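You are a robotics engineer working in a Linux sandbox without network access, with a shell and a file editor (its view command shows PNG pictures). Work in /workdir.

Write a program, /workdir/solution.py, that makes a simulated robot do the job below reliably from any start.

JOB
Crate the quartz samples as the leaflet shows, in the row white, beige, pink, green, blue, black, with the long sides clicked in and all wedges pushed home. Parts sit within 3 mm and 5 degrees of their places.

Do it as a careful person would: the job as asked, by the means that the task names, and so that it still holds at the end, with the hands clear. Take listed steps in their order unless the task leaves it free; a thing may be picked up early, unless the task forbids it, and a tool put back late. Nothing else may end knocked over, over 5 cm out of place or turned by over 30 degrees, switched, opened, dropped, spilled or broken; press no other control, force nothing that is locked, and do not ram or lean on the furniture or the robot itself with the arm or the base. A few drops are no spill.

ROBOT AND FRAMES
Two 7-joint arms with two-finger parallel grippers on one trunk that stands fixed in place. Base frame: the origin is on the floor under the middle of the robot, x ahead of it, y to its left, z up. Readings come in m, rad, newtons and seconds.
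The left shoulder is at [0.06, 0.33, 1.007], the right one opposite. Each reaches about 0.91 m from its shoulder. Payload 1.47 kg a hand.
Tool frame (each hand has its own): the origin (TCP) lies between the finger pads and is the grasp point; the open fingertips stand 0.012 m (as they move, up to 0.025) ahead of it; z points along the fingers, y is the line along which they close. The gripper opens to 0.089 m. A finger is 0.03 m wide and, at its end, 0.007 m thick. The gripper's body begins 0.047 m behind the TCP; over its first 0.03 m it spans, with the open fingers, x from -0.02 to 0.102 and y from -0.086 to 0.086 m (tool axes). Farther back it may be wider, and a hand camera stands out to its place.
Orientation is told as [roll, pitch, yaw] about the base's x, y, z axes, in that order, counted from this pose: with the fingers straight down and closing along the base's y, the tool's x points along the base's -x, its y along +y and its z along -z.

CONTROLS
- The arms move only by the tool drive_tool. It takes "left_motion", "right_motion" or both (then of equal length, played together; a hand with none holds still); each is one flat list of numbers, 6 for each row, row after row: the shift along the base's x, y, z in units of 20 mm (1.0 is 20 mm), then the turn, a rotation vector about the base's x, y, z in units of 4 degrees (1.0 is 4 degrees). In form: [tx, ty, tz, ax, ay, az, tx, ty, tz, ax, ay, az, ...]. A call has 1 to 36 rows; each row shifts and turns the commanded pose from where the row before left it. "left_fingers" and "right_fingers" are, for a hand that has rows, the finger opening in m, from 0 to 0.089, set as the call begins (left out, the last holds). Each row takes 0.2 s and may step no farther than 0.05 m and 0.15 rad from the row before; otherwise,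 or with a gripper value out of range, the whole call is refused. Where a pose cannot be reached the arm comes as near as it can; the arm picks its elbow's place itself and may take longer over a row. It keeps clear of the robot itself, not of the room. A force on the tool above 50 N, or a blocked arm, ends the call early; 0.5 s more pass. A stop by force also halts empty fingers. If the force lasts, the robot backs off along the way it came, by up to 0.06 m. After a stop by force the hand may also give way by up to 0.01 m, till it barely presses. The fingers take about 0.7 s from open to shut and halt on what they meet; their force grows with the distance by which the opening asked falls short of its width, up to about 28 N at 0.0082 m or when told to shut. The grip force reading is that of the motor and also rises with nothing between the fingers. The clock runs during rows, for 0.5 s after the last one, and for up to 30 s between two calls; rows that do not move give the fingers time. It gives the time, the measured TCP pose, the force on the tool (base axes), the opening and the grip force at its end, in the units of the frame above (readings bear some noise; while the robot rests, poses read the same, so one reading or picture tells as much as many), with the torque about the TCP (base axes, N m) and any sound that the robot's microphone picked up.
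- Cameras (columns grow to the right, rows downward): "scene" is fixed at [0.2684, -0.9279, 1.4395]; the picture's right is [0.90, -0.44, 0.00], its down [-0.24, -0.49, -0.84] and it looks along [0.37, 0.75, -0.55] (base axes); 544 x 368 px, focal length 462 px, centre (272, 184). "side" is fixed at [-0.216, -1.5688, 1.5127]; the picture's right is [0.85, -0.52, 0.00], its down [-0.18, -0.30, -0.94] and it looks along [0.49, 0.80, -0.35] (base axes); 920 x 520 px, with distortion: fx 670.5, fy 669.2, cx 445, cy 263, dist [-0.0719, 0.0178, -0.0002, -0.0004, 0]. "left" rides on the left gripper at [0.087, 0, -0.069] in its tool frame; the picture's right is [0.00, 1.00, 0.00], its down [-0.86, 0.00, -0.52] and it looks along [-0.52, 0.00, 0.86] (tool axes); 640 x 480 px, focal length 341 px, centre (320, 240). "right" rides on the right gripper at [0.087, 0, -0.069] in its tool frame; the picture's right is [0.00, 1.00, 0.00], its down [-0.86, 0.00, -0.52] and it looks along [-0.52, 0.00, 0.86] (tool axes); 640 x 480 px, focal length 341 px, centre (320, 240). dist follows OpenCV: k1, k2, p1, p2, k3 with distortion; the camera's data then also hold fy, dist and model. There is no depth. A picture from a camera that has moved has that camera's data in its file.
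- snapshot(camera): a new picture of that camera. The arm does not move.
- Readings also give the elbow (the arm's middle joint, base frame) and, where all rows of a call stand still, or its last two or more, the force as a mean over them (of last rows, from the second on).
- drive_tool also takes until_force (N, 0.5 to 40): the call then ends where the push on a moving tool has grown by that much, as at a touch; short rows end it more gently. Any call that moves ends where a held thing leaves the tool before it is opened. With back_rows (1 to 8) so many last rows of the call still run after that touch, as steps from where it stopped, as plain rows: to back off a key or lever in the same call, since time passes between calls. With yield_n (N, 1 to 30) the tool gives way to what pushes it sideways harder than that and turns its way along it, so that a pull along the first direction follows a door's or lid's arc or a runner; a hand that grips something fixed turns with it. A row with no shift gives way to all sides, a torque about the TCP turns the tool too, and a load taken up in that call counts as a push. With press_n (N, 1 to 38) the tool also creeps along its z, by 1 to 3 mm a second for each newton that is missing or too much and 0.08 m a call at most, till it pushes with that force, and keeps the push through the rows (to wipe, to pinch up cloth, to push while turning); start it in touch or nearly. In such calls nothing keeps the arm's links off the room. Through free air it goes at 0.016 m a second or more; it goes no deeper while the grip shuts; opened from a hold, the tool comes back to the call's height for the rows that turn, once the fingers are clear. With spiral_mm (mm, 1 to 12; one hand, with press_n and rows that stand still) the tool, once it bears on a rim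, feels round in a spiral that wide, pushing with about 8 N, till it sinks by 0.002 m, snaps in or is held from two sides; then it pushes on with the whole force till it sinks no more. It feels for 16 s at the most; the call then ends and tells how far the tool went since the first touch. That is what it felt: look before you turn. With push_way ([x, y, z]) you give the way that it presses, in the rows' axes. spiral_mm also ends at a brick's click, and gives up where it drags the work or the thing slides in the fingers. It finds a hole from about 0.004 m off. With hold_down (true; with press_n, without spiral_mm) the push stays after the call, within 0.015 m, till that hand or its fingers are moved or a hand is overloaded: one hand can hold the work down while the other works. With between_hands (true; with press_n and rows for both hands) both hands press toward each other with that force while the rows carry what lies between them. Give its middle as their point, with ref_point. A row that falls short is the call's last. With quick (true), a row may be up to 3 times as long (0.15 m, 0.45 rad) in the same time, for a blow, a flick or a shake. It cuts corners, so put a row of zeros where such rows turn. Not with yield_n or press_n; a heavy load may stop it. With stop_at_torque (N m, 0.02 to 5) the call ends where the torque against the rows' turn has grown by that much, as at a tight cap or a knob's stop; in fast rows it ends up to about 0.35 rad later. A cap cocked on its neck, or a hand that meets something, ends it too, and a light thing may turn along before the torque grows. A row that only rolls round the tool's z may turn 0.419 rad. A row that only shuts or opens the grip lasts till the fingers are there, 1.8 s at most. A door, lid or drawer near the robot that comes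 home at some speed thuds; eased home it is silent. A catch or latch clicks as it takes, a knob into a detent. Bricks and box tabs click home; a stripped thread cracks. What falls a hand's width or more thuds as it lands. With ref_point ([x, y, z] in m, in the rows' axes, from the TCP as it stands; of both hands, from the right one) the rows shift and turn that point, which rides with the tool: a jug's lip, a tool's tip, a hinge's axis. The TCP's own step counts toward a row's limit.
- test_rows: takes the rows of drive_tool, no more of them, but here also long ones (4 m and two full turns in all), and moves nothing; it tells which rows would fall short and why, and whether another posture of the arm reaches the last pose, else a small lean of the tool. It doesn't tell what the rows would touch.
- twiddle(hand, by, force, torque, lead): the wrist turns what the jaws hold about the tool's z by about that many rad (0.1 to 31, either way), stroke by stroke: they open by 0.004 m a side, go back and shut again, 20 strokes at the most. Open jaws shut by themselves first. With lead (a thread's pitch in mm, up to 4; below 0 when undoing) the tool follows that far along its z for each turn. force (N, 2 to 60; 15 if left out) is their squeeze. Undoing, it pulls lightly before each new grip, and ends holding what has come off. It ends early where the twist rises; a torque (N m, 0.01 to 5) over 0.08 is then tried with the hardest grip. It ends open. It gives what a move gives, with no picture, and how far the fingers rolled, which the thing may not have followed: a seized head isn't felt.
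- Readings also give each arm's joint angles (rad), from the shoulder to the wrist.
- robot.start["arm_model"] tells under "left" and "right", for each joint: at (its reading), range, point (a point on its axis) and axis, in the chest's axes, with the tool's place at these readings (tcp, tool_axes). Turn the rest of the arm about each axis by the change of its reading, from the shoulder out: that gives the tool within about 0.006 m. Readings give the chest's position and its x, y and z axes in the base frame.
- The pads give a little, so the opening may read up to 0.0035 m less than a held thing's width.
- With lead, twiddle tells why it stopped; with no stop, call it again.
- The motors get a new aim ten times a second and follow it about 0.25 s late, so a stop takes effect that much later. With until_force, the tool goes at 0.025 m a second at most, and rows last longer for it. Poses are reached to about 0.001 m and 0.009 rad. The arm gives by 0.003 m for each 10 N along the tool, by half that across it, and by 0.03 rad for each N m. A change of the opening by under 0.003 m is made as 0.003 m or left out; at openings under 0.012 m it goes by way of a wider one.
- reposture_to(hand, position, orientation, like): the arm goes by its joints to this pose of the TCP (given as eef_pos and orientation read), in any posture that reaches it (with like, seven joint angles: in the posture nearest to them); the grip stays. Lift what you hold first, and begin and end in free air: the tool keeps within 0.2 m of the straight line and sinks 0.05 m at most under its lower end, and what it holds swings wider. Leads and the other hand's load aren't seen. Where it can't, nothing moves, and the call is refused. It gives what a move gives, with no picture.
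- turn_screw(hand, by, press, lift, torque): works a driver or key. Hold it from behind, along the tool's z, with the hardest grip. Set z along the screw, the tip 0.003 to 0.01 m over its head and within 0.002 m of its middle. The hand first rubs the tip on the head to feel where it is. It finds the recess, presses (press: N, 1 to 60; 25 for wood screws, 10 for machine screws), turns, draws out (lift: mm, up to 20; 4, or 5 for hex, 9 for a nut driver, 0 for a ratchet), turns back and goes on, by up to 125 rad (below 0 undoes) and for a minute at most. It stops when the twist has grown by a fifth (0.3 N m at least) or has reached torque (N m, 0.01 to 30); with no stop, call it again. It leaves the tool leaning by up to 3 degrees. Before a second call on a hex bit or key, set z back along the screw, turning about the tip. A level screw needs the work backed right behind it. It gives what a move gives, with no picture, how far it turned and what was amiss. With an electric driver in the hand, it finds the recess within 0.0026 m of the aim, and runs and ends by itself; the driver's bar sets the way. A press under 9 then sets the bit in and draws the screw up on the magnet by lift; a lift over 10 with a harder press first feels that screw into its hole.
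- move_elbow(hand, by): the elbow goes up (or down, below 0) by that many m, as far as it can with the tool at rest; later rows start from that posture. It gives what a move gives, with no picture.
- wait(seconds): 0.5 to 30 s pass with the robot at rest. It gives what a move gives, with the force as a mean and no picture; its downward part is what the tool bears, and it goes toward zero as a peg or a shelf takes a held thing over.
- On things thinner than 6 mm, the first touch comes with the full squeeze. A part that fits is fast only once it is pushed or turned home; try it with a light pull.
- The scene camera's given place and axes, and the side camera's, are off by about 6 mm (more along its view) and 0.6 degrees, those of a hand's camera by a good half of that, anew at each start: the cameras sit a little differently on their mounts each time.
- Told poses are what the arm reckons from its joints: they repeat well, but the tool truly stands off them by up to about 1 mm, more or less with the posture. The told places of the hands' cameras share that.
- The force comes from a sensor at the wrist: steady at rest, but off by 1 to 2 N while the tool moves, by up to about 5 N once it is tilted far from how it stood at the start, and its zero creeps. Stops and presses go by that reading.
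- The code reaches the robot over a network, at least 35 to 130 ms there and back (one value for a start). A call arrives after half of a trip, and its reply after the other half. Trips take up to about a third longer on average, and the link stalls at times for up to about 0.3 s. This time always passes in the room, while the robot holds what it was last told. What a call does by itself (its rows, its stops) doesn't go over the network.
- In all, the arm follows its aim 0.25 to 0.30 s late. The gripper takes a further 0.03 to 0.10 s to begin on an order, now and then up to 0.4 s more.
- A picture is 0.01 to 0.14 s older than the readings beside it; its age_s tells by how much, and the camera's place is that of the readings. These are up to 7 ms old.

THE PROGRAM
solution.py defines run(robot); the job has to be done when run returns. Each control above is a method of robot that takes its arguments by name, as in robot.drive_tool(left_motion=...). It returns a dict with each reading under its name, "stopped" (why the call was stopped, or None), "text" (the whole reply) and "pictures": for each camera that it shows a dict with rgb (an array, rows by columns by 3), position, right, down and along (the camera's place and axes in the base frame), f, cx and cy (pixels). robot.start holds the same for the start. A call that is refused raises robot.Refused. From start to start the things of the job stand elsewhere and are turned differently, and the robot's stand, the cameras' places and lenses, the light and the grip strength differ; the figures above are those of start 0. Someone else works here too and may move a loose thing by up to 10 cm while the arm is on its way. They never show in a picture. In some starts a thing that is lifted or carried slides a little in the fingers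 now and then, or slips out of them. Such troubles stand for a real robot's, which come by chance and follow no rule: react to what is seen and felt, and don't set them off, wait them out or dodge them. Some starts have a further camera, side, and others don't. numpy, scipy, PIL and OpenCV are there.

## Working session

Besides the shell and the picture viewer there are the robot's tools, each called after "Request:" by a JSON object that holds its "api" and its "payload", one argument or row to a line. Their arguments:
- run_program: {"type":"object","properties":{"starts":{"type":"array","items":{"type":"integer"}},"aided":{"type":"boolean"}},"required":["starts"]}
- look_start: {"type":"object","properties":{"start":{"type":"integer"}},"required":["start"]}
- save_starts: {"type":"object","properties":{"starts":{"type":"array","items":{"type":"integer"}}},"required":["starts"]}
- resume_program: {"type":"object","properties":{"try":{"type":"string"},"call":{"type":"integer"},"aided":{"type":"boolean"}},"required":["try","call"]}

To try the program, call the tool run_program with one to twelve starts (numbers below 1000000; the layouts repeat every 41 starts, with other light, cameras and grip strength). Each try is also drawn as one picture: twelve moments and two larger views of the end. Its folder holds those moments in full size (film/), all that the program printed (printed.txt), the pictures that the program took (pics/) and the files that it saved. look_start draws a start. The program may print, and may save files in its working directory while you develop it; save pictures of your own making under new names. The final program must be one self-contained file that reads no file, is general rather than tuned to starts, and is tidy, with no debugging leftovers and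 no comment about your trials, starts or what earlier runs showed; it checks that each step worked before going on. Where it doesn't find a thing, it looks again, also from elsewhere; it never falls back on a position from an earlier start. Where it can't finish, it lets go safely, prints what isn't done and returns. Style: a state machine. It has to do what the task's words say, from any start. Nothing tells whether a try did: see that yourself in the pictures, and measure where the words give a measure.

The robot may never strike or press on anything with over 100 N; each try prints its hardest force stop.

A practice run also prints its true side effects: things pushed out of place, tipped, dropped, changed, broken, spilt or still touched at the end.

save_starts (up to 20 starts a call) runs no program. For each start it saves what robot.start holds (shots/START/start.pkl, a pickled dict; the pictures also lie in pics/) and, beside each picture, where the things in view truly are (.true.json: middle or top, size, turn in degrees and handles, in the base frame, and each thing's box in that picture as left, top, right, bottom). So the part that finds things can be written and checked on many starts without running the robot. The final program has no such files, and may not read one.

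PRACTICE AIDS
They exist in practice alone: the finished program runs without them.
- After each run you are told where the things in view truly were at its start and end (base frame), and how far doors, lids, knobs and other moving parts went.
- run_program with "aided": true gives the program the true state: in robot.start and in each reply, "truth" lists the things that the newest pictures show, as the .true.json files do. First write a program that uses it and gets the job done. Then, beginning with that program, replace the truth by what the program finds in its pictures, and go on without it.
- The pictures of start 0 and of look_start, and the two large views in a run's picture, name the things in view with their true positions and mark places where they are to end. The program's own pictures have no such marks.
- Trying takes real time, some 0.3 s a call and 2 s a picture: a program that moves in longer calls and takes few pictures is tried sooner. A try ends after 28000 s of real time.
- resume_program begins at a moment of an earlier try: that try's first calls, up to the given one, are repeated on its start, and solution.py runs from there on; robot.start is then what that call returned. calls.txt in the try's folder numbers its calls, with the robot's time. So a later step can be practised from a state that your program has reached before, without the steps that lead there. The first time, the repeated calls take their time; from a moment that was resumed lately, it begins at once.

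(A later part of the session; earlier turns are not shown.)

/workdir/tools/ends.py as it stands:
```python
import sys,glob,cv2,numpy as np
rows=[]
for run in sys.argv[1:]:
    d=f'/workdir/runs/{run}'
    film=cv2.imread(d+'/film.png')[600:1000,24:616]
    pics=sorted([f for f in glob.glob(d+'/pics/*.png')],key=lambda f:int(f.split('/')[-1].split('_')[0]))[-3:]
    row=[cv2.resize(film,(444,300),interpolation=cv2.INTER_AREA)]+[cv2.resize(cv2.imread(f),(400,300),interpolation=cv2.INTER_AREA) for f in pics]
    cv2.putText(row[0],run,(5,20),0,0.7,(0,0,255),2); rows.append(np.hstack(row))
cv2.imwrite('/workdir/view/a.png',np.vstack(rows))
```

View /workdir/view/a.png

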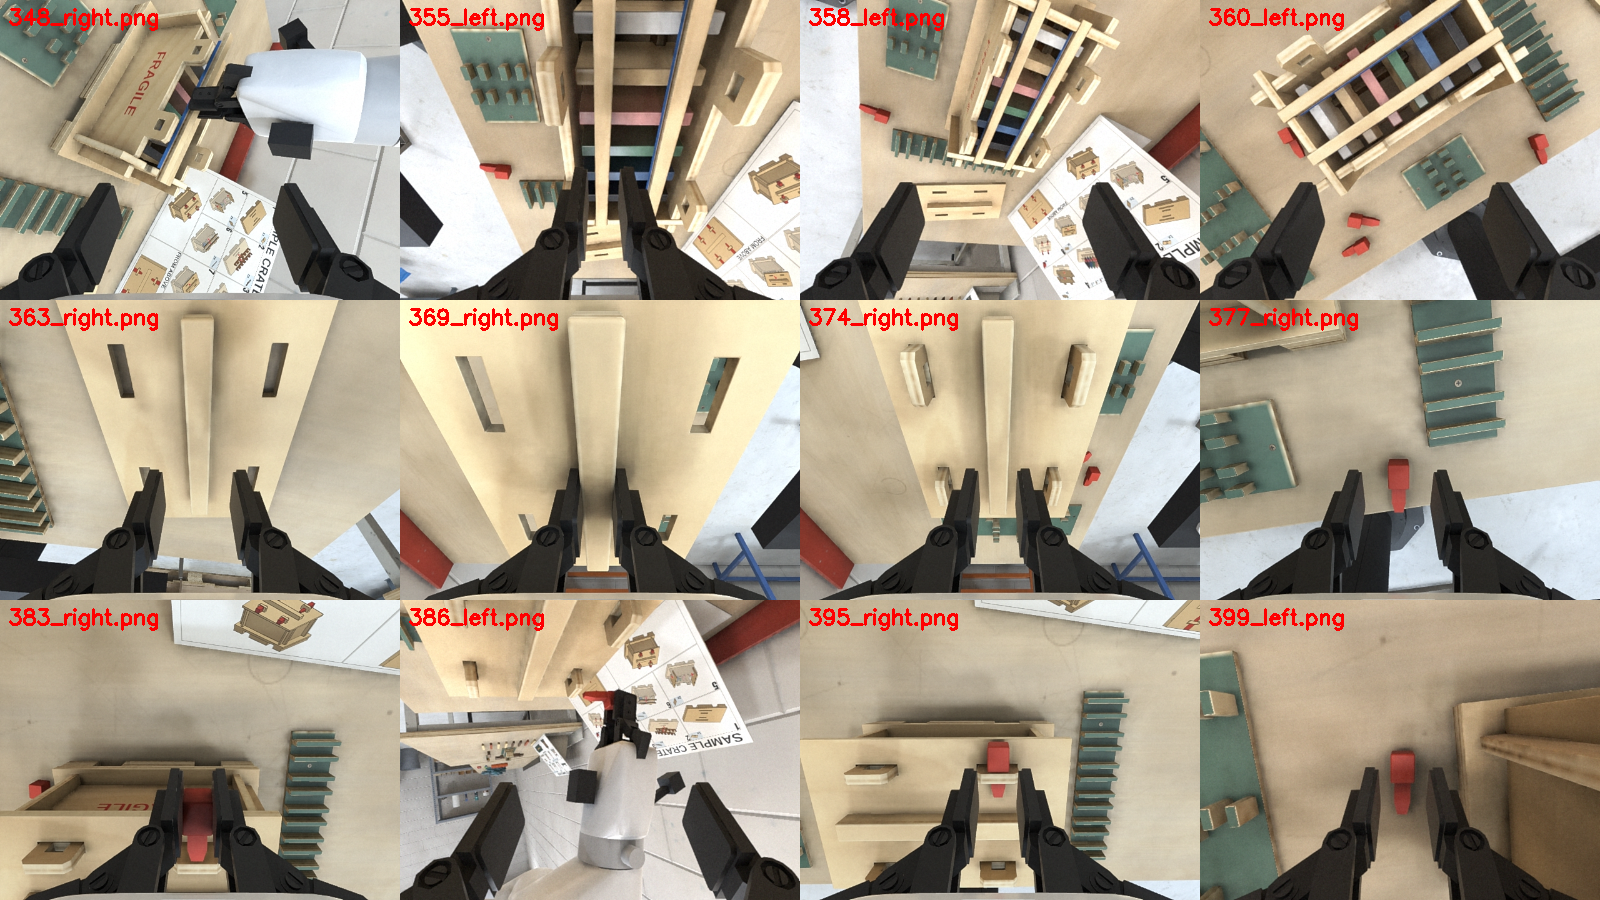

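Request:
{"api": "run_program", "payload": {
  "starts": [683,695,706,717,729,742]
}}

```text
start 683: the program ran to its end; ended at 1204 s after 459 calls; force stops 0; side effects: none; picture: runs/057_start683/film.png
truly, at the start (base frame, m): notched comb middle [0.5, 0.02, 0.766], turned -90.0 degrees; short crate end middle [0.562, 0.33, 0.798], turned 0.0 degrees; padded batten middle [0.771, 0.274, 0.747], turned -3.0 degrees; notched comb middle [0.544, 0.02, 0.766], turned -90.0 degrees; short crate end middle [0.738, 0.33, 0.798], turned 0.0 degrees; padded batten middle [0.71, 0.23, 0.747], turned 0.0 degrees; white quartz sample middle [0.675, -0.195, 0.786], turned -90.0 degrees; beige quartz sample middle [0.525, -0.195, 0.786], turned -90.0 degrees; pink quartz sample middle [0.775, -0.195, 0.786], turned -90.0 degrees; green quartz sample middle [0.575, -0.195, 0.786], turned -90.0 degrees; blue quartz sample middle [0.725, -0.195, 0.786], turned -90.0 degrees; black quartz sample middle [0.625, -0.195, 0.786], turned -90.0 degrees; slotted crate lid middle [0.714, -0.406, 0.753], turned -13.0 degrees; red crate wedge middle [0.535, 0.269, 0.75], turned -74.0 degrees; red crate wedge middle [0.832, 0.137, 0.75], turned 65.0 degrees; red crate wedge middle [0.534, 0.15, 0.75], turned -73.0 degrees
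truly, at the end (base frame, m): notched comb middle [0.649, 0.02, 0.785], turned -90.0 degrees; short crate end middle [0.675, 0.124, 0.828], turned 0.0 degrees; padded batten middle [0.701, 0.02, 0.872], turned -90.0 degrees; notched comb middle [0.701, 0.02, 0.785], turned 90.0 degrees; short crate end middle [0.675, -0.085, 0.828], turned 0.0 degrees; padded batten middle [0.65, 0.02, 0.872], turned -90.0 degrees; white quartz sample middle [0.675, 0.102, 0.824], turned -180.0 degrees; beige quartz sample middle [0.675, 0.069, 0.824], turned 0.0 degrees; pink quartz sample middle [0.675, 0.037, 0.824], turned -180.0 degrees; green quartz sample middle [0.675, 0.003, 0.824], turned 180.0 degrees; blue quartz sample middle [0.675, -0.029, 0.824], turned 180.0 degrees; black quartz sample middle [0.674, -0.062, 0.824], turned 180.0 degrees; slotted crate lid middle [0.675, 0.02, 0.894], turned 90.0 degrees; red crate wedge middle [0.621, 0.076, 0.899], turned -90.0 degrees; red crate wedge middle [0.729, 0.075, 0.899], turned 90.0 degrees; red crate wedge middle [0.621, -0.035, 0.899], turned -90.0 degrees
Trouble in approach: the wedge isn't seen where it was
Trouble in carry: stopped on the way: stopped in row 16 (right hand): the held thing left the tool; the commanded pose is now the measured one
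The samples are crated.

start 695: the program ran to its end; ended at 967 s after 399 calls; force stops 0; side effects: none; picture: runs/057_start695/film.png
truly, at the start (base frame, m): notched comb middle [0.35, 0.02, 0.766], turned -90.0 degrees; short crate end middle [0.412, 0.33, 0.798], turned 0.0 degrees; padded batten middle [0.57, 0.283, 0.747], turned 4.0 degrees; notched comb middle [0.394, 0.02, 0.766], turned -90.0 degrees; short crate end middle [0.588, 0.33, 0.798], turned 0.0 degrees; padded batten middle [0.61, 0.222, 0.747], turned 12.0 degrees; white quartz sample middle [0.525, -0.195, 0.786], turned -90.0 degrees; beige quartz sample middle [0.375, -0.195, 0.786], turned -90.0 degrees; pink quartz sample middle [0.625, -0.195, 0.786], turned -90.0 degrees; green quartz sample middle [0.425, -0.195, 0.786], turned -90.0 degrees; blue quartz sample middle [0.575, -0.195, 0.786], turned -90.0 degrees; black quartz sample middle [0.475, -0.195, 0.786], turned -90.0 degrees; slotted crate lid middle [0.48, -0.41, 0.753], turned -3.0 degrees; red crate wedge middle [0.384, 0.249, 0.75], turned 80.0 degrees; red crate wedge middle [0.384, 0.192, 0.75], turned 175.0 degrees; red crate wedge middle [0.664, 0.062, 0.75], turned -24.0 degrees
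truly, at the end (base frame, m): notched comb middle [0.499, 0.02, 0.785], turned -89.0 degrees; short crate end middle [0.525, 0.125, 0.828], turned 0.0 degrees; padded batten middle [0.499, 0.02, 0.872], turned -90.0 degrees; notched comb middle [0.551, 0.02, 0.785], turned -90.0 degrees; short crate end middle [0.525, -0.085, 0.828], turned 0.0 degrees; padded batten middle [0.551, 0.021, 0.872], turned -90.0 degrees; white quartz sample middle [0.526, 0.102, 0.824], turned 0.0 degrees; beige quartz sample middle [0.525, 0.069, 0.824], turned 0.0 degrees; pink quartz sample middle [0.525, 0.036, 0.824], turned 0.0 degrees; green quartz sample middle [0.526, 0.003, 0.824], turned 0.0 degrees; blue quartz sample middle [0.525, -0.03, 0.824], turned 1.0 degrees; black quartz sample middle [0.526, -0.062, 0.824], turned 1.0 degrees; slotted crate lid middle [0.525, 0.021, 0.894], turned 90.0 degrees; red crate wedge middle [0.471, 0.076, 0.899], turned -89.0 degrees; red crate wedge middle [0.579, -0.035, 0.899], turned 91.0 degrees; red crate wedge middle [0.471, -0.035, 0.899], turned -90.0 degrees
The samples are crated.

start 706: the program ran to its end; ended at 970 s after 401 calls; force stops 0; side effects: none; picture: runs/057_start706/film.png
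truly, at the start (base frame, m): notched comb middle [0.4, -0.03, 0.766], turned -90.0 degrees; short crate end middle [0.462, 0.28, 0.798], turned 0.0 degrees; padded batten middle [0.623, 0.443, 0.747], turned 173.0 degrees; notched comb middle [0.444, -0.03, 0.766], turned -90.0 degrees; short crate end middle [0.638, 0.28, 0.798], turned 0.0 degrees; padded batten middle [0.723, 0.072, 0.747], turned -82.0 degrees; white quartz sample middle [0.575, -0.245, 0.786], turned -90.0 degrees; beige quartz sample middle [0.425, -0.245, 0.786], turned -90.0 degrees; pink quartz sample middle [0.675, -0.245, 0.786], turned -90.0 degrees; green quartz sample middle [0.475, -0.245, 0.786], turned -90.0 degrees; blue quartz sample middle [0.625, -0.245, 0.786], turned -90.0 degrees; black quartz sample middle [0.525, -0.245, 0.786], turned -90.0 degrees; slotted crate lid middle [0.565, -0.483, 0.753], turned -118.0 degrees; red crate wedge middle [0.416, 0.459, 0.75], turned 167.0 degrees; red crate wedge middle [0.659, 0.147, 0.75], turned -172.0 degrees; red crate wedge middle [0.426, 0.119, 0.75], turned 88.0 degrees
truly, at the end (base frame, m): notched comb middle [0.549, -0.03, 0.785], turned -90.0 degrees; short crate end middle [0.575, 0.075, 0.828], turned 0.0 degrees; padded batten middle [0.549, -0.03, 0.872], turned 90.0 degrees; notched comb middle [0.601, -0.03, 0.785], turned -90.0 degrees; short crate end middle [0.575, -0.134, 0.828], turned 0.0 degrees; padded batten middle [0.601, -0.031, 0.872], turned -90.0 degrees; white quartz sample middle [0.576, 0.052, 0.824], turned 0.0 degrees; beige quartz sample middle [0.576, 0.019, 0.824], turned -1.0 degrees; pink quartz sample middle [0.575, -0.014, 0.824], turned 0.0 degrees; green quartz sample middle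 [0.575, -0.046, 0.824], turned 0.0 degrees; blue quartz sample middle [0.575, -0.079, 0.824], turned 0.0 degrees; black quartz sample middle [0.576, -0.112, 0.824], turned 0.0 degrees; slotted crate lid middle [0.575, -0.029, 0.894], turned 90.0 degrees; red crate wedge middle [0.521, 0.025, 0.899], turned -90.0 degrees; red crate wedge middle [0.521, -0.085, 0.899], turned -90.0 degrees; red crate wedge middle [0.629, -0.084, 0.899], turned 90.0 degrees
The samples are crated.

start 717: the program ran to its end; ended at 1152 s after 453 calls; force stops 0; side effects: none; picture: runs/057_start717/film.png
truly, at the start (base frame, m): notched comb middle [0.45, 0.12, 0.766], turned -90.0 degrees; short crate end middle [0.512, 0.43, 0.798], turned 0.0 degrees; padded batten middle [0.667, 0.378, 0.747], turned -6.0 degrees; notched comb middle [0.494, 0.12, 0.766], turned -90.0 degrees; short crate end middle [0.688, 0.43, 0.798], turned 0.0 degrees; padded batten middle [0.641, 0.308, 0.747], turned 169.0 degrees; white quartz sample middle [0.625, -0.095, 0.786], turned -90.0 degrees; beige quartz sample middle [0.475, -0.095, 0.786], turned -90.0 degrees; pink quartz sample middle [0.725, -0.095, 0.786], turned -90.0 degrees; green quartz sample middle [0.525, -0.095, 0.786], turned -90.0 degrees; blue quartz sample middle [0.675, -0.095, 0.786], turned -90.0 degrees; black quartz sample middle [0.575, -0.095, 0.786], turned -90.0 degrees; slotted crate lid middle [0.592, -0.326, 0.753], turned 176.0 degrees; red crate wedge middle [0.441, 0.378, 0.75], turned 11.0 degrees; red crate wedge middle [0.795, 0.114, 0.75], turned 169.0 degrees; red crate wedge middle [0.456, 0.265, 0.75], turned -4.0 degrees
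truly, at the end (base frame, m): notched comb middle [0.599, 0.121, 0.785], turned -90.0 degrees; short crate end middle [0.625, 0.225, 0.828], turned 0.0 degrees; padded batten middle [0.599, 0.119, 0.872], turned -90.0 degrees; notched comb middle [0.651, 0.121, 0.785], turned -90.0 degrees; short crate end middle [0.625, 0.016, 0.828], turned 0.0 degrees; padded batten middle [0.651, 0.121, 0.872], turned -90.0 degrees; white quartz sample middle [0.626, 0.204, 0.824], turned 0.0 degrees; beige quartz sample middle [0.626, 0.17, 0.824], turned -1.0 degrees; pink quartz sample middle [0.626, 0.137, 0.824], turned 180.0 degrees; green quartz sample middle [0.625, 0.104, 0.824], turned 0.0 degrees; blue quartz sample middle [0.626, 0.071, 0.824], turned 180.0 degrees; black quartz sample middle [0.626, 0.038, 0.824], turned 0.0 degrees; slotted crate lid middle [0.625, 0.121, 0.894], turned -90.0 degrees; red crate wedge middle [0.571, 0.066, 0.899], turned -90.0 degrees; red crate wedge middle [0.679, 0.176, 0.899], turned 91.0 degrees; red crate wedge middle [0.679, 0.066, 0.899], turned 90.0 degrees
Trouble in carry: stopped on the way: stopped in row 18 (left hand): the held thing left the tool; the commanded pose is now the measured one
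The samples are crated.

start 729: the program ran to its end; ended at 906 s after 385 calls; force stops 0; side effects: none; picture: runs/057_start729/film.png
truly, at the start (base frame, m): notched comb middle [0.5, 0.02, 0.766], turned -90.0 degrees; short crate end middle [0.562, 0.33, 0.798], turned 0.0 degrees; padded batten middle [0.689, 0.208, 0.747], turned -9.0 degrees; notched comb middle [0.544, 0.02, 0.766], turned -90.0 degrees; short crate end middle [0.738, 0.33, 0.798], turned 0.0 degrees; padded batten middle [0.825, 0.041, 0.747], turned -83.0 degrees; white quartz sample middle [0.675, -0.195, 0.786], turned -90.0 degrees; beige quartz sample middle [0.525, -0.195, 0.786], turned -90.0 degrees; pink quartz sample middle [0.775, -0.195, 0.786], turned -90.0 degrees; green quartz sample middle [0.575, -0.195, 0.786], turned -90.0 degrees; blue quartz sample middle [0.725, -0.195, 0.786], turned -90.0 degrees; black quartz sample middle [0.625, -0.195, 0.786], turned -90.0 degrees; slotted crate lid middle [0.649, -0.408, 0.753], turned -13.0 degrees; red crate wedge middle [0.637, 0.515, 0.75], turned -114.0 degrees; red crate wedge middle [0.465, 0.119, 0.75], turned 178.0 degrees; red crate wedge middle [0.52, 0.184, 0.75], turned -101.0 degrees
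truly, at the end (base frame, m): notched comb middle [0.649, 0.02, 0.785], turned 90.0 degrees; short crate end middle [0.676, 0.125, 0.828], turned 0.0 degrees; padded batten middle [0.649, 0.02, 0.872], turned -90.0 degrees; notched comb middle [0.701, 0.02, 0.785], turned 90.0 degrees; short crate end middle [0.674, -0.084, 0.828], turned 0.0 degrees; padded batten middle [0.701, 0.02, 0.872], turned -90.0 degrees; white quartz sample middle [0.675, 0.102, 0.824], turned -180.0 degrees; beige quartz sample middle [0.676, 0.07, 0.824], turned 0.0 degrees; pink quartz sample middle [0.677, 0.037, 0.824], turned -180.0 degrees; green quartz sample middle [0.675, 0.003, 0.824], turned 0.0 degrees; blue quartz sample middle [0.675, -0.03, 0.824], turned 180.0 degrees; black quartz sample middle [0.676, -0.062, 0.824], turned 180.0 degrees; slotted crate lid middle [0.675, 0.021, 0.894], turned 90.0 degrees; red crate wedge middle [0.621, -0.034, 0.899], turned -90.0 degrees; red crate wedge middle [0.729, -0.034, 0.899], turned 90.0 degrees; red crate wedge middle [0.621, 0.075, 0.899], turned -90.0 degrees
The samples are crated.

start 742: the program ran to its end; ended at 1378 s after 547 calls; force stops 0; side effects: none; picture: runs/057_start742/film.png
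truly, at the start (base frame, m): notched comb middle [0.45, 0.12, 0.766], turned -90.0 degrees; short crate end middle [0.512, 0.43, 0.798], turned 0.0 degrees; padded batten middle [0.619, 0.368, 0.747], turned -1.0 degrees; notched comb middle [0.494, 0.12, 0.766], turned -90.0 degrees; short crate end middle [0.688, 0.43, 0.798], turned 0.0 degrees; padded batten middle [0.789, 0.233, 0.747], turned -102.0 degrees; white quartz sample middle [0.625, -0.095, 0.786], turned -90.0 degrees; beige quartz sample middle [0.475, -0.095, 0.786], turned -90.0 degrees; pink quartz sample middle [0.725, -0.095, 0.786], turned -90.0 degrees; green quartz sample middle [0.525, -0.095, 0.786], turned -90.0 degrees; blue quartz sample middle [0.675, -0.095, 0.786], turned -90.0 degrees; black quartz sample middle [0.575, -0.095, 0.786], turned -90.0 degrees; slotted crate lid middle [0.669, -0.313, 0.753], turned 160.0 degrees; red crate wedge middle [0.523, 0.304, 0.75], turned 64.0 degrees; red crate wedge middle [0.44, 0.283, 0.75], turned 84.0 degrees; red crate wedge middle [0.595, 0.581, 0.75], turned -112.0 degrees
truly, at the end (base frame, m): notched comb middle [0.599, 0.12, 0.785], turned -90.0 degrees; short crate end middle [0.625, 0.224, 0.828], turned 0.0 degrees; padded batten middle [0.651, 0.12, 0.872], turned 90.0 degrees; notched comb middle [0.651, 0.12, 0.785], turned -90.0 degrees; short crate end middle [0.625, 0.016, 0.828], turned 0.0 degrees; padded batten middle [0.599, 0.121, 0.872], turned 90.0 degrees; white quartz sample middle [0.626, 0.203, 0.824], turned 0.0 degrees; beige quartz sample middle [0.626, 0.169, 0.824], turned 0.0 degrees; pink quartz sample middle [0.625, 0.136, 0.824], turned 180.0 degrees; green quartz sample middle [0.626,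 0.104, 0.824], turned -1.0 degrees; blue quartz sample middle [0.626, 0.07, 0.824], turned 180.0 degrees; black quartz sample middle [0.626, 0.038, 0.824], turned 0.0 degrees; slotted crate lid middle [0.625, 0.121, 0.894], turned -90.0 degrees; red crate wedge middle [0.571, 0.175, 0.899], turned -90.0 degrees; red crate wedge middle [0.679, 0.175, 0.899], turned 89.0 degrees; red crate wedge middle [0.679, 0.066, 0.899], turned 90.0 degrees
Trouble in grip: the sample has left the fingers
Trouble in carry: stopped on the way: stopped in row 11 (left hand): the held thing left the tool; the commanded pose is now the measured one
The samples are crated.
```

```bash
cd /workdir; python3 tools/ends.py 057_start683 057_start695 057_start706 057_start717 057_start729 057_start742
```

```text
(no output)
```

View /workdir/view/a.png

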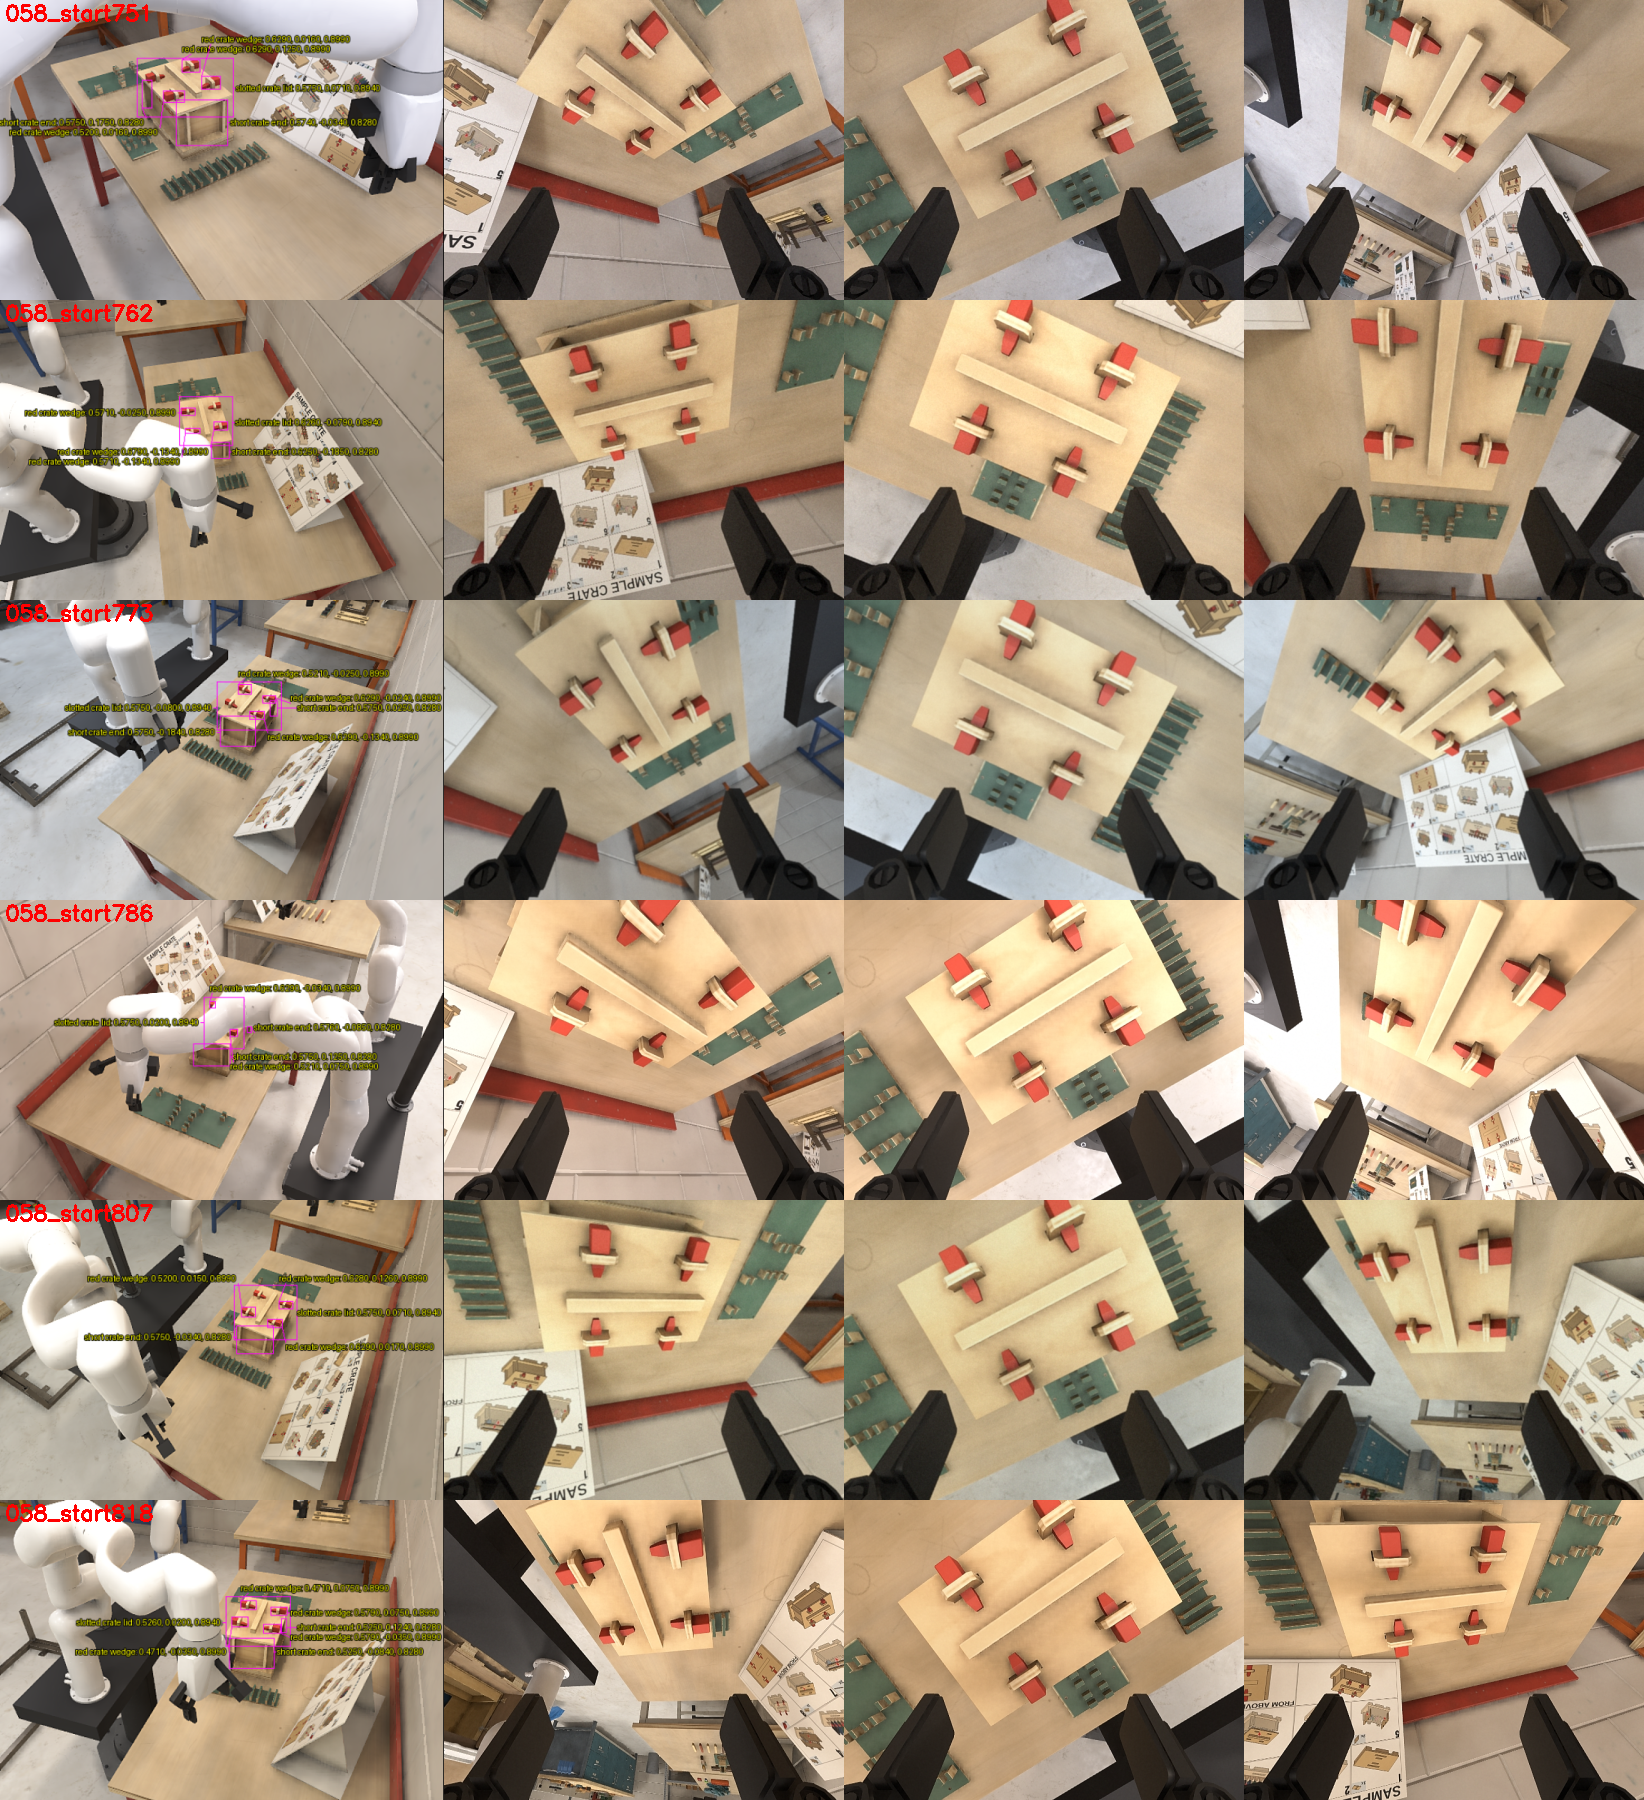

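Request:
{"api": "run_program", "payload": {
  "starts": [751,762,773,786,807,818]
}}

```text
start 751: the program ran to its end; ended at 1005 s after 425 calls; force stops 0; side effects: none; picture: runs/058_start751/film.png
truly, at the start (base frame, m): notched comb middle [0.4, 0.07, 0.766], turned -90.0 degrees; short crate end middle [0.462, 0.38, 0.798], turned 0.0 degrees; padded batten middle [0.591, 0.308, 0.747], turned 9.0 degrees; notched comb middle [0.444, 0.07, 0.766], turned -90.0 degrees; short crate end middle [0.638, 0.38, 0.798], turned 0.0 degrees; padded batten middle [0.598, 0.242, 0.747], turned 175.0 degrees; white quartz sample middle [0.575, -0.145, 0.786], turned -90.0 degrees; beige quartz sample middle [0.425, -0.145, 0.786], turned -90.0 degrees; pink quartz sample middle [0.675, -0.145, 0.786], turned -90.0 degrees; green quartz sample middle [0.475, -0.145, 0.786], turned -90.0 degrees; blue quartz sample middle [0.625, -0.145, 0.786], turned -90.0 degrees; black quartz sample middle [0.525, -0.145, 0.786], turned -90.0 degrees; slotted crate lid middle [0.53, -0.359, 0.753], turned 31.0 degrees; red crate wedge middle [0.361, 0.333, 0.75], turned -1.0 degrees; red crate wedge middle [0.435, 0.314, 0.75], turned 121.0 degrees; red crate wedge middle [0.423, 0.218, 0.75], turned 13.0 degrees
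truly, at the end (base frame, m): notched comb middle [0.549, 0.071, 0.785], turned -90.0 degrees; short crate end middle [0.575, 0.175, 0.828], turned 0.0 degrees; padded batten middle [0.549, 0.07, 0.872], turned 90.0 degrees; notched comb middle [0.601, 0.07, 0.785], turned -90.0 degrees; short crate end middle [0.574, -0.034, 0.828], turned 0.0 degrees; padded batten middle [0.601, 0.071, 0.872], turned 90.0 degrees; white quartz sample middle [0.576, 0.153, 0.824], turned 0.0 degrees; beige quartz sample middle [0.575, 0.119, 0.824], turned 0.0 degrees; pink quartz sample middle [0.575, 0.087, 0.824], turned 179.0 degrees; green quartz sample middle [0.576, 0.053, 0.824], turned -1.0 degrees; blue quartz sample middle [0.575, 0.021, 0.824], turned -1.0 degrees; black quartz sample middle [0.576, -0.012, 0.824], turned -1.0 degrees; slotted crate lid middle [0.575, 0.071, 0.894], turned 90.0 degrees; red crate wedge middle [0.52, 0.016, 0.899], turned -90.0 degrees; red crate wedge middle [0.629, 0.125, 0.899], turned 90.0 degrees; red crate wedge middle [0.629, 0.016, 0.899], turned 90.0 degrees
The samples are crated.

start 762: the program ran to its end; ended at 1244 s after 477 calls; force stops 0; side effects: none; picture: runs/058_start762/film.png
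truly, at the start (base frame, m): notched comb middle [0.45, -0.08, 0.766], turned -90.0 degrees; short crate end middle [0.512, 0.23, 0.798], turned 0.0 degrees; padded batten middle [0.706, 0.181, 0.747], turned 1.0 degrees; notched comb middle [0.494, -0.08, 0.766], turned -90.0 degrees; short crate end middle [0.688, 0.23, 0.798], turned 0.0 degrees; padded batten middle [0.822, 0.011, 0.747], turned 59.0 degrees; white quartz sample middle [0.625, -0.295, 0.786], turned -90.0 degrees; beige quartz sample middle [0.475, -0.295, 0.786], turned -90.0 degrees; pink quartz sample middle [0.725, -0.295, 0.786], turned -90.0 degrees; green quartz sample middle [0.525, -0.295, 0.786], turned -90.0 degrees; blue quartz sample middle [0.675, -0.295, 0.786], turned -90.0 degrees; black quartz sample middle [0.575, -0.295, 0.786], turned -90.0 degrees; slotted crate lid middle [0.634, -0.513, 0.753], turned 138.0 degrees; red crate wedge middle [0.431, 0.11, 0.75], turned 130.0 degrees; red crate wedge middle [0.522, 0.141, 0.75], turned -132.0 degrees; red crate wedge middle [0.58, 0.106, 0.75], turned 6.0 degrees
truly, at the end (base frame, m): notched comb middle [0.6, -0.079, 0.785], turned -90.0 degrees; short crate end middle [0.625, -0.185, 0.828], turned 0.0 degrees; padded batten middle [0.599, -0.081, 0.872], turned -90.0 degrees; notched comb middle [0.651, -0.08, 0.785], turned -90.0 degrees; short crate end middle [0.625, 0.025, 0.828], turned 0.0 degrees; padded batten middle [0.651, -0.079, 0.872], turned 90.0 degrees; white quartz sample middle [0.626, 0.003, 0.824], turned 180.0 degrees; beige quartz sample middle [0.626, -0.03, 0.824], turned 0.0 degrees; pink quartz sample middle [0.626, -0.063, 0.824], turned 0.0 degrees; green quartz sample middle [0.626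, -0.096, 0.824], turned 0.0 degrees; blue quartz sample middle [0.626, -0.129, 0.824], turned 0.0 degrees; black quartz sample middle [0.626, -0.162, 0.824], turned 0.0 degrees; slotted crate lid middle [0.626, -0.079, 0.894], turned 90.0 degrees; red crate wedge middle [0.679, -0.134, 0.899], turned 90.0 degrees; red crate wedge middle [0.571, -0.025, 0.899], turned -90.0 degrees; red crate wedge middle [0.571, -0.134, 0.899], turned -90.0 degrees
Trouble in carry: stopped on the way: stopped in row 5 (right hand): the held thing left the tool; the commanded pose is now the measured one
Trouble in carry: stopped on the way: stopped in row 28 (left hand): the held thing left the tool; the commanded pose is now the measured one
The samples are crated.

start 773: the program ran to its end; ended at 1482 s after 570 calls; force stops 0; side effects: none; picture: runs/058_start773/film.png
truly, at the start (base frame, m): notched comb middle [0.4, -0.08, 0.766], turned -90.0 degrees; short crate end middle [0.462, 0.23, 0.798], turned 0.0 degrees; padded batten middle [0.652, 0.395, 0.747], turned 165.0 degrees; notched comb middle [0.444, -0.08, 0.766], turned -90.0 degrees; short crate end middle [0.638, 0.23, 0.798], turned 0.0 degrees; padded batten middle [0.498, 0.139, 0.747], turned 7.0 degrees; white quartz sample middle [0.575, -0.295, 0.786], turned -90.0 degrees; beige quartz sample middle [0.425, -0.295, 0.786], turned -90.0 degrees; pink quartz sample middle [0.675, -0.295, 0.786], turned -90.0 degrees; green quartz sample middle [0.475, -0.295, 0.786], turned -90.0 degrees; blue quartz sample middle [0.625, -0.295, 0.786], turned -90.0 degrees; black quartz sample middle [0.525, -0.295, 0.786], turned -90.0 degrees; slotted crate lid middle [0.589, -0.541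, 0.753], turned -139.0 degrees; red crate wedge middle [0.429, 0.084, 0.75], turned 63.0 degrees; red crate wedge middle [0.365, -0.052, 0.75], turned 5.0 degrees; red crate wedge middle [0.708, 0.042, 0.75], turned -93.0 degrees
truly, at the end (base frame, m): notched comb middle [0.549, -0.08, 0.785], turned -90.0 degrees; short crate end middle [0.575, -0.184, 0.828], turned 0.0 degrees; padded batten middle [0.549, -0.079, 0.872], turned -90.0 degrees; notched comb middle [0.601, -0.08, 0.785], turned -90.0 degrees; short crate end middle [0.575, 0.025, 0.828], turned 0.0 degrees; padded batten middle [0.601, -0.079, 0.872], turned 90.0 degrees; white quartz sample middle [0.576, 0.002, 0.824], turned 0.0 degrees; beige quartz sample middle [0.576, -0.03, 0.824], turned 0.0 degrees; pink quartz sample middle [0.576, -0.064, 0.824], turned 0.0 degrees; green quartz sample middle [0.576, -0.096, 0.824], turned -180.0 degrees; blue quartz sample middle [0.577, -0.129, 0.824], turned 180.0 degrees; black quartz sample middle [0.575, -0.162, 0.824], turned -180.0 degrees; slotted crate lid middle [0.575, -0.08, 0.894], turned -90.0 degrees; red crate wedge middle [0.521, -0.025, 0.899], turned -90.0 degrees; red crate wedge middle [0.629, -0.134, 0.899], turned 91.0 degrees; red crate wedge middle [0.629, -0.024, 0.899], turned 90.0 degrees
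Trouble in grip: the sample has left the fingers
Trouble in carry: stopped on the way: stopped in row 15 (right hand): the held thing left the tool; the commanded pose is now the measured one
The samples are crated.

start 786: the program ran to its end; ended at 999 s after 411 calls; force stops 0; side effects: none; picture: runs/058_start786/film.png
truly, at the start (base frame, m): notched comb middle [0.4, 0.02, 0.766], turned -90.0 degrees; short crate end middle [0.462, 0.33, 0.798], turned 0.0 degrees; padded batten middle [0.578, 0.525, 0.747], turned 20.0 degrees; notched comb middle [0.444, 0.02, 0.766], turned -90.0 degrees; short crate end middle [0.638, 0.33, 0.798], turned 0.0 degrees; padded batten middle [0.779, 0.086, 0.747], turned -63.0 degrees; white quartz sample middle [0.575, -0.195, 0.786], turned -90.0 degrees; beige quartz sample middle [0.425, -0.195, 0.786], turned -90.0 degrees; pink quartz sample middle [0.675, -0.195, 0.786], turned -90.0 degrees; green quartz sample middle [0.475, -0.195, 0.786], turned -90.0 degrees; blue quartz sample middle [0.625, -0.195, 0.786], turned -90.0 degrees; black quartz sample middle [0.525, -0.195, 0.786], turned -90.0 degrees; slotted crate lid middle [0.618, -0.385, 0.753], turned 28.0 degrees; red crate wedge middle [0.469, 0.229, 0.75], turned -63.0 degrees; red crate wedge middle [0.626, 0.207, 0.75], turned 106.0 degrees; red crate wedge middle [0.366, -0.011, 0.75], turned 177.0 degrees
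truly, at the end (base frame, m): notched comb middle [0.549, 0.02, 0.785], turned -90.0 degrees; short crate end middle [0.575, 0.125, 0.828], turned 0.0 degrees; notched comb middle [0.601, 0.02, 0.785], turned -90.0 degrees; short crate end middle [0.576, -0.085, 0.828], turned 0.0 degrees; padded batten middle [0.601, 0.021, 0.872], turned -90.0 degrees; white quartz sample middle [0.576, 0.102, 0.824], turned 180.0 degrees; beige quartz sample middle [0.575, 0.069, 0.824], turned 0.0 degrees; pink quartz sample middle [0.575, 0.036, 0.824], turned 0.0 degrees; green quartz sample middle [0.575, 0.003, 0.824], turned 0.0 degrees; blue quartz sample middle [0.575, -0.03, 0.824], turned 0.0 degrees; black quartz sample middle [0.576, -0.062, 0.824], turned 0.0 degrees; slotted crate lid middle [0.575, 0.02, 0.894], turned 90.0 degrees; red crate wedge middle [0.521, -0.035, 0.899], turned -90.0 degrees; red crate wedge middle [0.629, 0.075, 0.899], turned 90.0 degrees; red crate wedge middle [0.629, -0.034, 0.899], turned 90.0 degrees; red crate wedge middle [0.521, 0.075, 0.899], turned -90.0 degrees
The samples are crated.

start 807: the program ran to its end; ended at 1108 s after 452 calls; force stops 0; side effects: none; picture: runs/058_start807/film.png
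truly, at the start (base frame, m): notched comb middle [0.4, 0.07, 0.766], turned -90.0 degrees; short crate end middle [0.462, 0.38, 0.798], turned 0.0 degrees; padded batten middle [0.508, 0.314, 0.747], turned 3.0 degrees; notched comb middle [0.444, 0.07, 0.766], turned -90.0 degrees; short crate end middle [0.638, 0.38, 0.798], turned 0.0 degrees; padded batten middle [0.743, 0.205, 0.747], turned -112.0 degrees; white quartz sample middle [0.575, -0.145, 0.786], turned -90.0 degrees; beige quartz sample middle [0.425, -0.145, 0.786], turned -90.0 degrees; pink quartz sample middle [0.675, -0.145, 0.786], turned -90.0 degrees; green quartz sample middle [0.475, -0.145, 0.786], turned -90.0 degrees; blue quartz sample middle [0.625, -0.145, 0.786], turned -90.0 degrees; black quartz sample middle [0.525, -0.145, 0.786], turned -90.0 degrees; slotted crate lid middle [0.541, -0.367, 0.753], turned 129.0 degrees; red crate wedge middle [0.354, 0.026, 0.75], turned 7.0 degrees; red crate wedge middle [0.6, 0.253, 0.75], turned 83.0 degrees; red crate wedge middle [0.417, 0.228, 0.75], turned 140.0 degrees
truly, at the end (base frame, m): notched comb middle [0.548, 0.071, 0.785], turned -90.0 degrees; short crate end middle [0.574, 0.176, 0.828], turned 0.0 degrees; padded batten middle [0.548, 0.07, 0.872], turned -90.0 degrees; notched comb middle [0.601, 0.071, 0.785], turned -90.0 degrees; short crate end middle [0.575, -0.034, 0.828], turned 0.0 degrees; padded batten middle [0.601, 0.072, 0.872], turned -90.0 degrees; white quartz sample middle [0.575, 0.153, 0.824], turned 0.0 degrees; beige quartz sample middle [0.575, 0.121, 0.824], turned 0.0 degrees; pink quartz sample middle [0.575, 0.088, 0.824], turned 180.0 degrees; green quartz sample middle [0.575,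 0.054, 0.824], turned 0.0 degrees; blue quartz sample middle [0.576, 0.022, 0.824], turned 0.0 degrees; black quartz sample middle [0.575, -0.012, 0.824], turned 0.0 degrees; slotted crate lid middle [0.575, 0.071, 0.894], turned -90.0 degrees; red crate wedge middle [0.628, 0.126, 0.899], turned 90.0 degrees; red crate wedge middle [0.629, 0.017, 0.899], turned 91.0 degrees; red crate wedge middle [0.52, 0.015, 0.899], turned -90.0 degrees
Trouble in inspect: the green sample isn't in its place
Trouble in grip: the fingers met something on their way to the wedge
The samples are crated.

start 818: the program ran to its end; ended at 928 s after 390 calls; force stops 0; side effects: none; picture: runs/058_start818/film.png
truly, at the start (base frame, m): notched comb middle [0.35, 0.02, 0.766], turned -90.0 degrees; short crate end middle [0.412, 0.33, 0.798], turned 0.0 degrees; padded batten middle [0.57, 0.283, 0.747], turned 4.0 degrees; notched comb middle [0.394, 0.02, 0.766], turned -90.0 degrees; short crate end middle [0.588, 0.33, 0.798], turned 0.0 degrees; padded batten middle [0.61, 0.222, 0.747], turned 12.0 degrees; white quartz sample middle [0.525, -0.195, 0.786], turned -90.0 degrees; beige quartz sample middle [0.375, -0.195, 0.786], turned -90.0 degrees; pink quartz sample middle [0.625, -0.195, 0.786], turned -90.0 degrees; green quartz sample middle [0.425, -0.195, 0.786], turned -90.0 degrees; blue quartz sample middle [0.575, -0.195, 0.786], turned -90.0 degrees; black quartz sample middle [0.475, -0.195, 0.786], turned -90.0 degrees; slotted crate lid middle [0.48, -0.41, 0.753], turned -3.0 degrees; red crate wedge middle [0.384, 0.249, 0.75], turned 80.0 degrees; red crate wedge middle [0.384, 0.192, 0.75], turned 175.0 degrees; red crate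 wedge middle [0.664, 0.062, 0.75], turned -24.0 degrees
truly, at the end (base frame, m): notched comb middle [0.499, 0.02, 0.785], turned -90.0 degrees; short crate end middle [0.525, 0.124, 0.828], turned 0.0 degrees; notched comb middle [0.551, 0.02, 0.785], turned -90.0 degrees; short crate end middle [0.525, -0.084, 0.828], turned 0.0 degrees; padded batten middle [0.552, 0.02, 0.872], turned -90.0 degrees; white quartz sample middle [0.524, 0.102, 0.824], turned 0.0 degrees; beige quartz sample middle [0.525, 0.069, 0.824], turned 0.0 degrees; pink quartz sample middle [0.525, 0.036, 0.824], turned 0.0 degrees; green quartz sample middle [0.525, 0.003, 0.824], turned 0.0 degrees; blue quartz sample middle [0.526, -0.029, 0.824], turned 0.0 degrees; black quartz sample middle [0.526, -0.062, 0.824], turned 0.0 degrees; slotted crate lid middle [0.526, 0.02, 0.894], turned 90.0 degrees; red crate wedge middle [0.579, -0.035, 0.899], turned 89.0 degrees; red crate wedge middle [0.579, 0.075, 0.899], turned 90.0 degrees; red crate wedge middle [0.471, 0.075, 0.899], turned -90.0 degrees; red crate wedge middle [0.471, -0.035, 0.899], turned -90.0 degrees
The samples are crated.
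```

```bash
cd /workdir; cmp solution.py runs/058_start818/solution.py && echo "solution.py is the tested file"; grep -n -i -E "DEV|debug|open\(|pickle|truth|globals|traceback" solution.py; python3 tools/ends.py 058_start751 058_start762 058_start773 058_start786 058_start807 058_start818; python3 - <<'EOF'
import glob,cv2,numpy as np
rows=[]
for run in ('058_start786','058_start818'):
    fs=sorted([f for f in glob.glob(f'/workdir/runs/{run}/pics/*.png') if '/000_' not in f],key=lambda f:int(f.split('/')[-1].split('_')[0]))[-27:-17]
    ims=[]
    for f in fs:
        im=cv2.resize(cv2.imread(f),(340,255)); cv2.putText(im,run[-3:]+' '+f.split('/')[-1],(8,22),0,0.6,(0,0,255),2); ims.append(im)
    rows+=[np.hstack(ims[:5]),np.hstack(ims[5:])]
cv2.imwrite('/workdir/view/b.png',np.vstack(rows))
EOF
cat runs/05[678]_*/printed.txt | cut -c1-95 | sed 's/row [0-9]* (.* hand)//' | sort | uniq -c
```

```text
solution.py is the tested file
601:    doubt: np.ndarray      # standard deviations of the six freedoms
     13 The samples are crated.
      1 Trouble in approach: the wedge isn't seen where it was
      2 Trouble in carry: stopped on the way: stopped in : the held thing left the t
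      4 Trouble in carry: stopped on the way: stopped in : the held thing left the to
      1 Trouble in grip: the fingers met something on their way to the wedge
      2 Trouble in grip: the sample has left the fingers
      1 Trouble in inspect: the green sample isn't in its place
```

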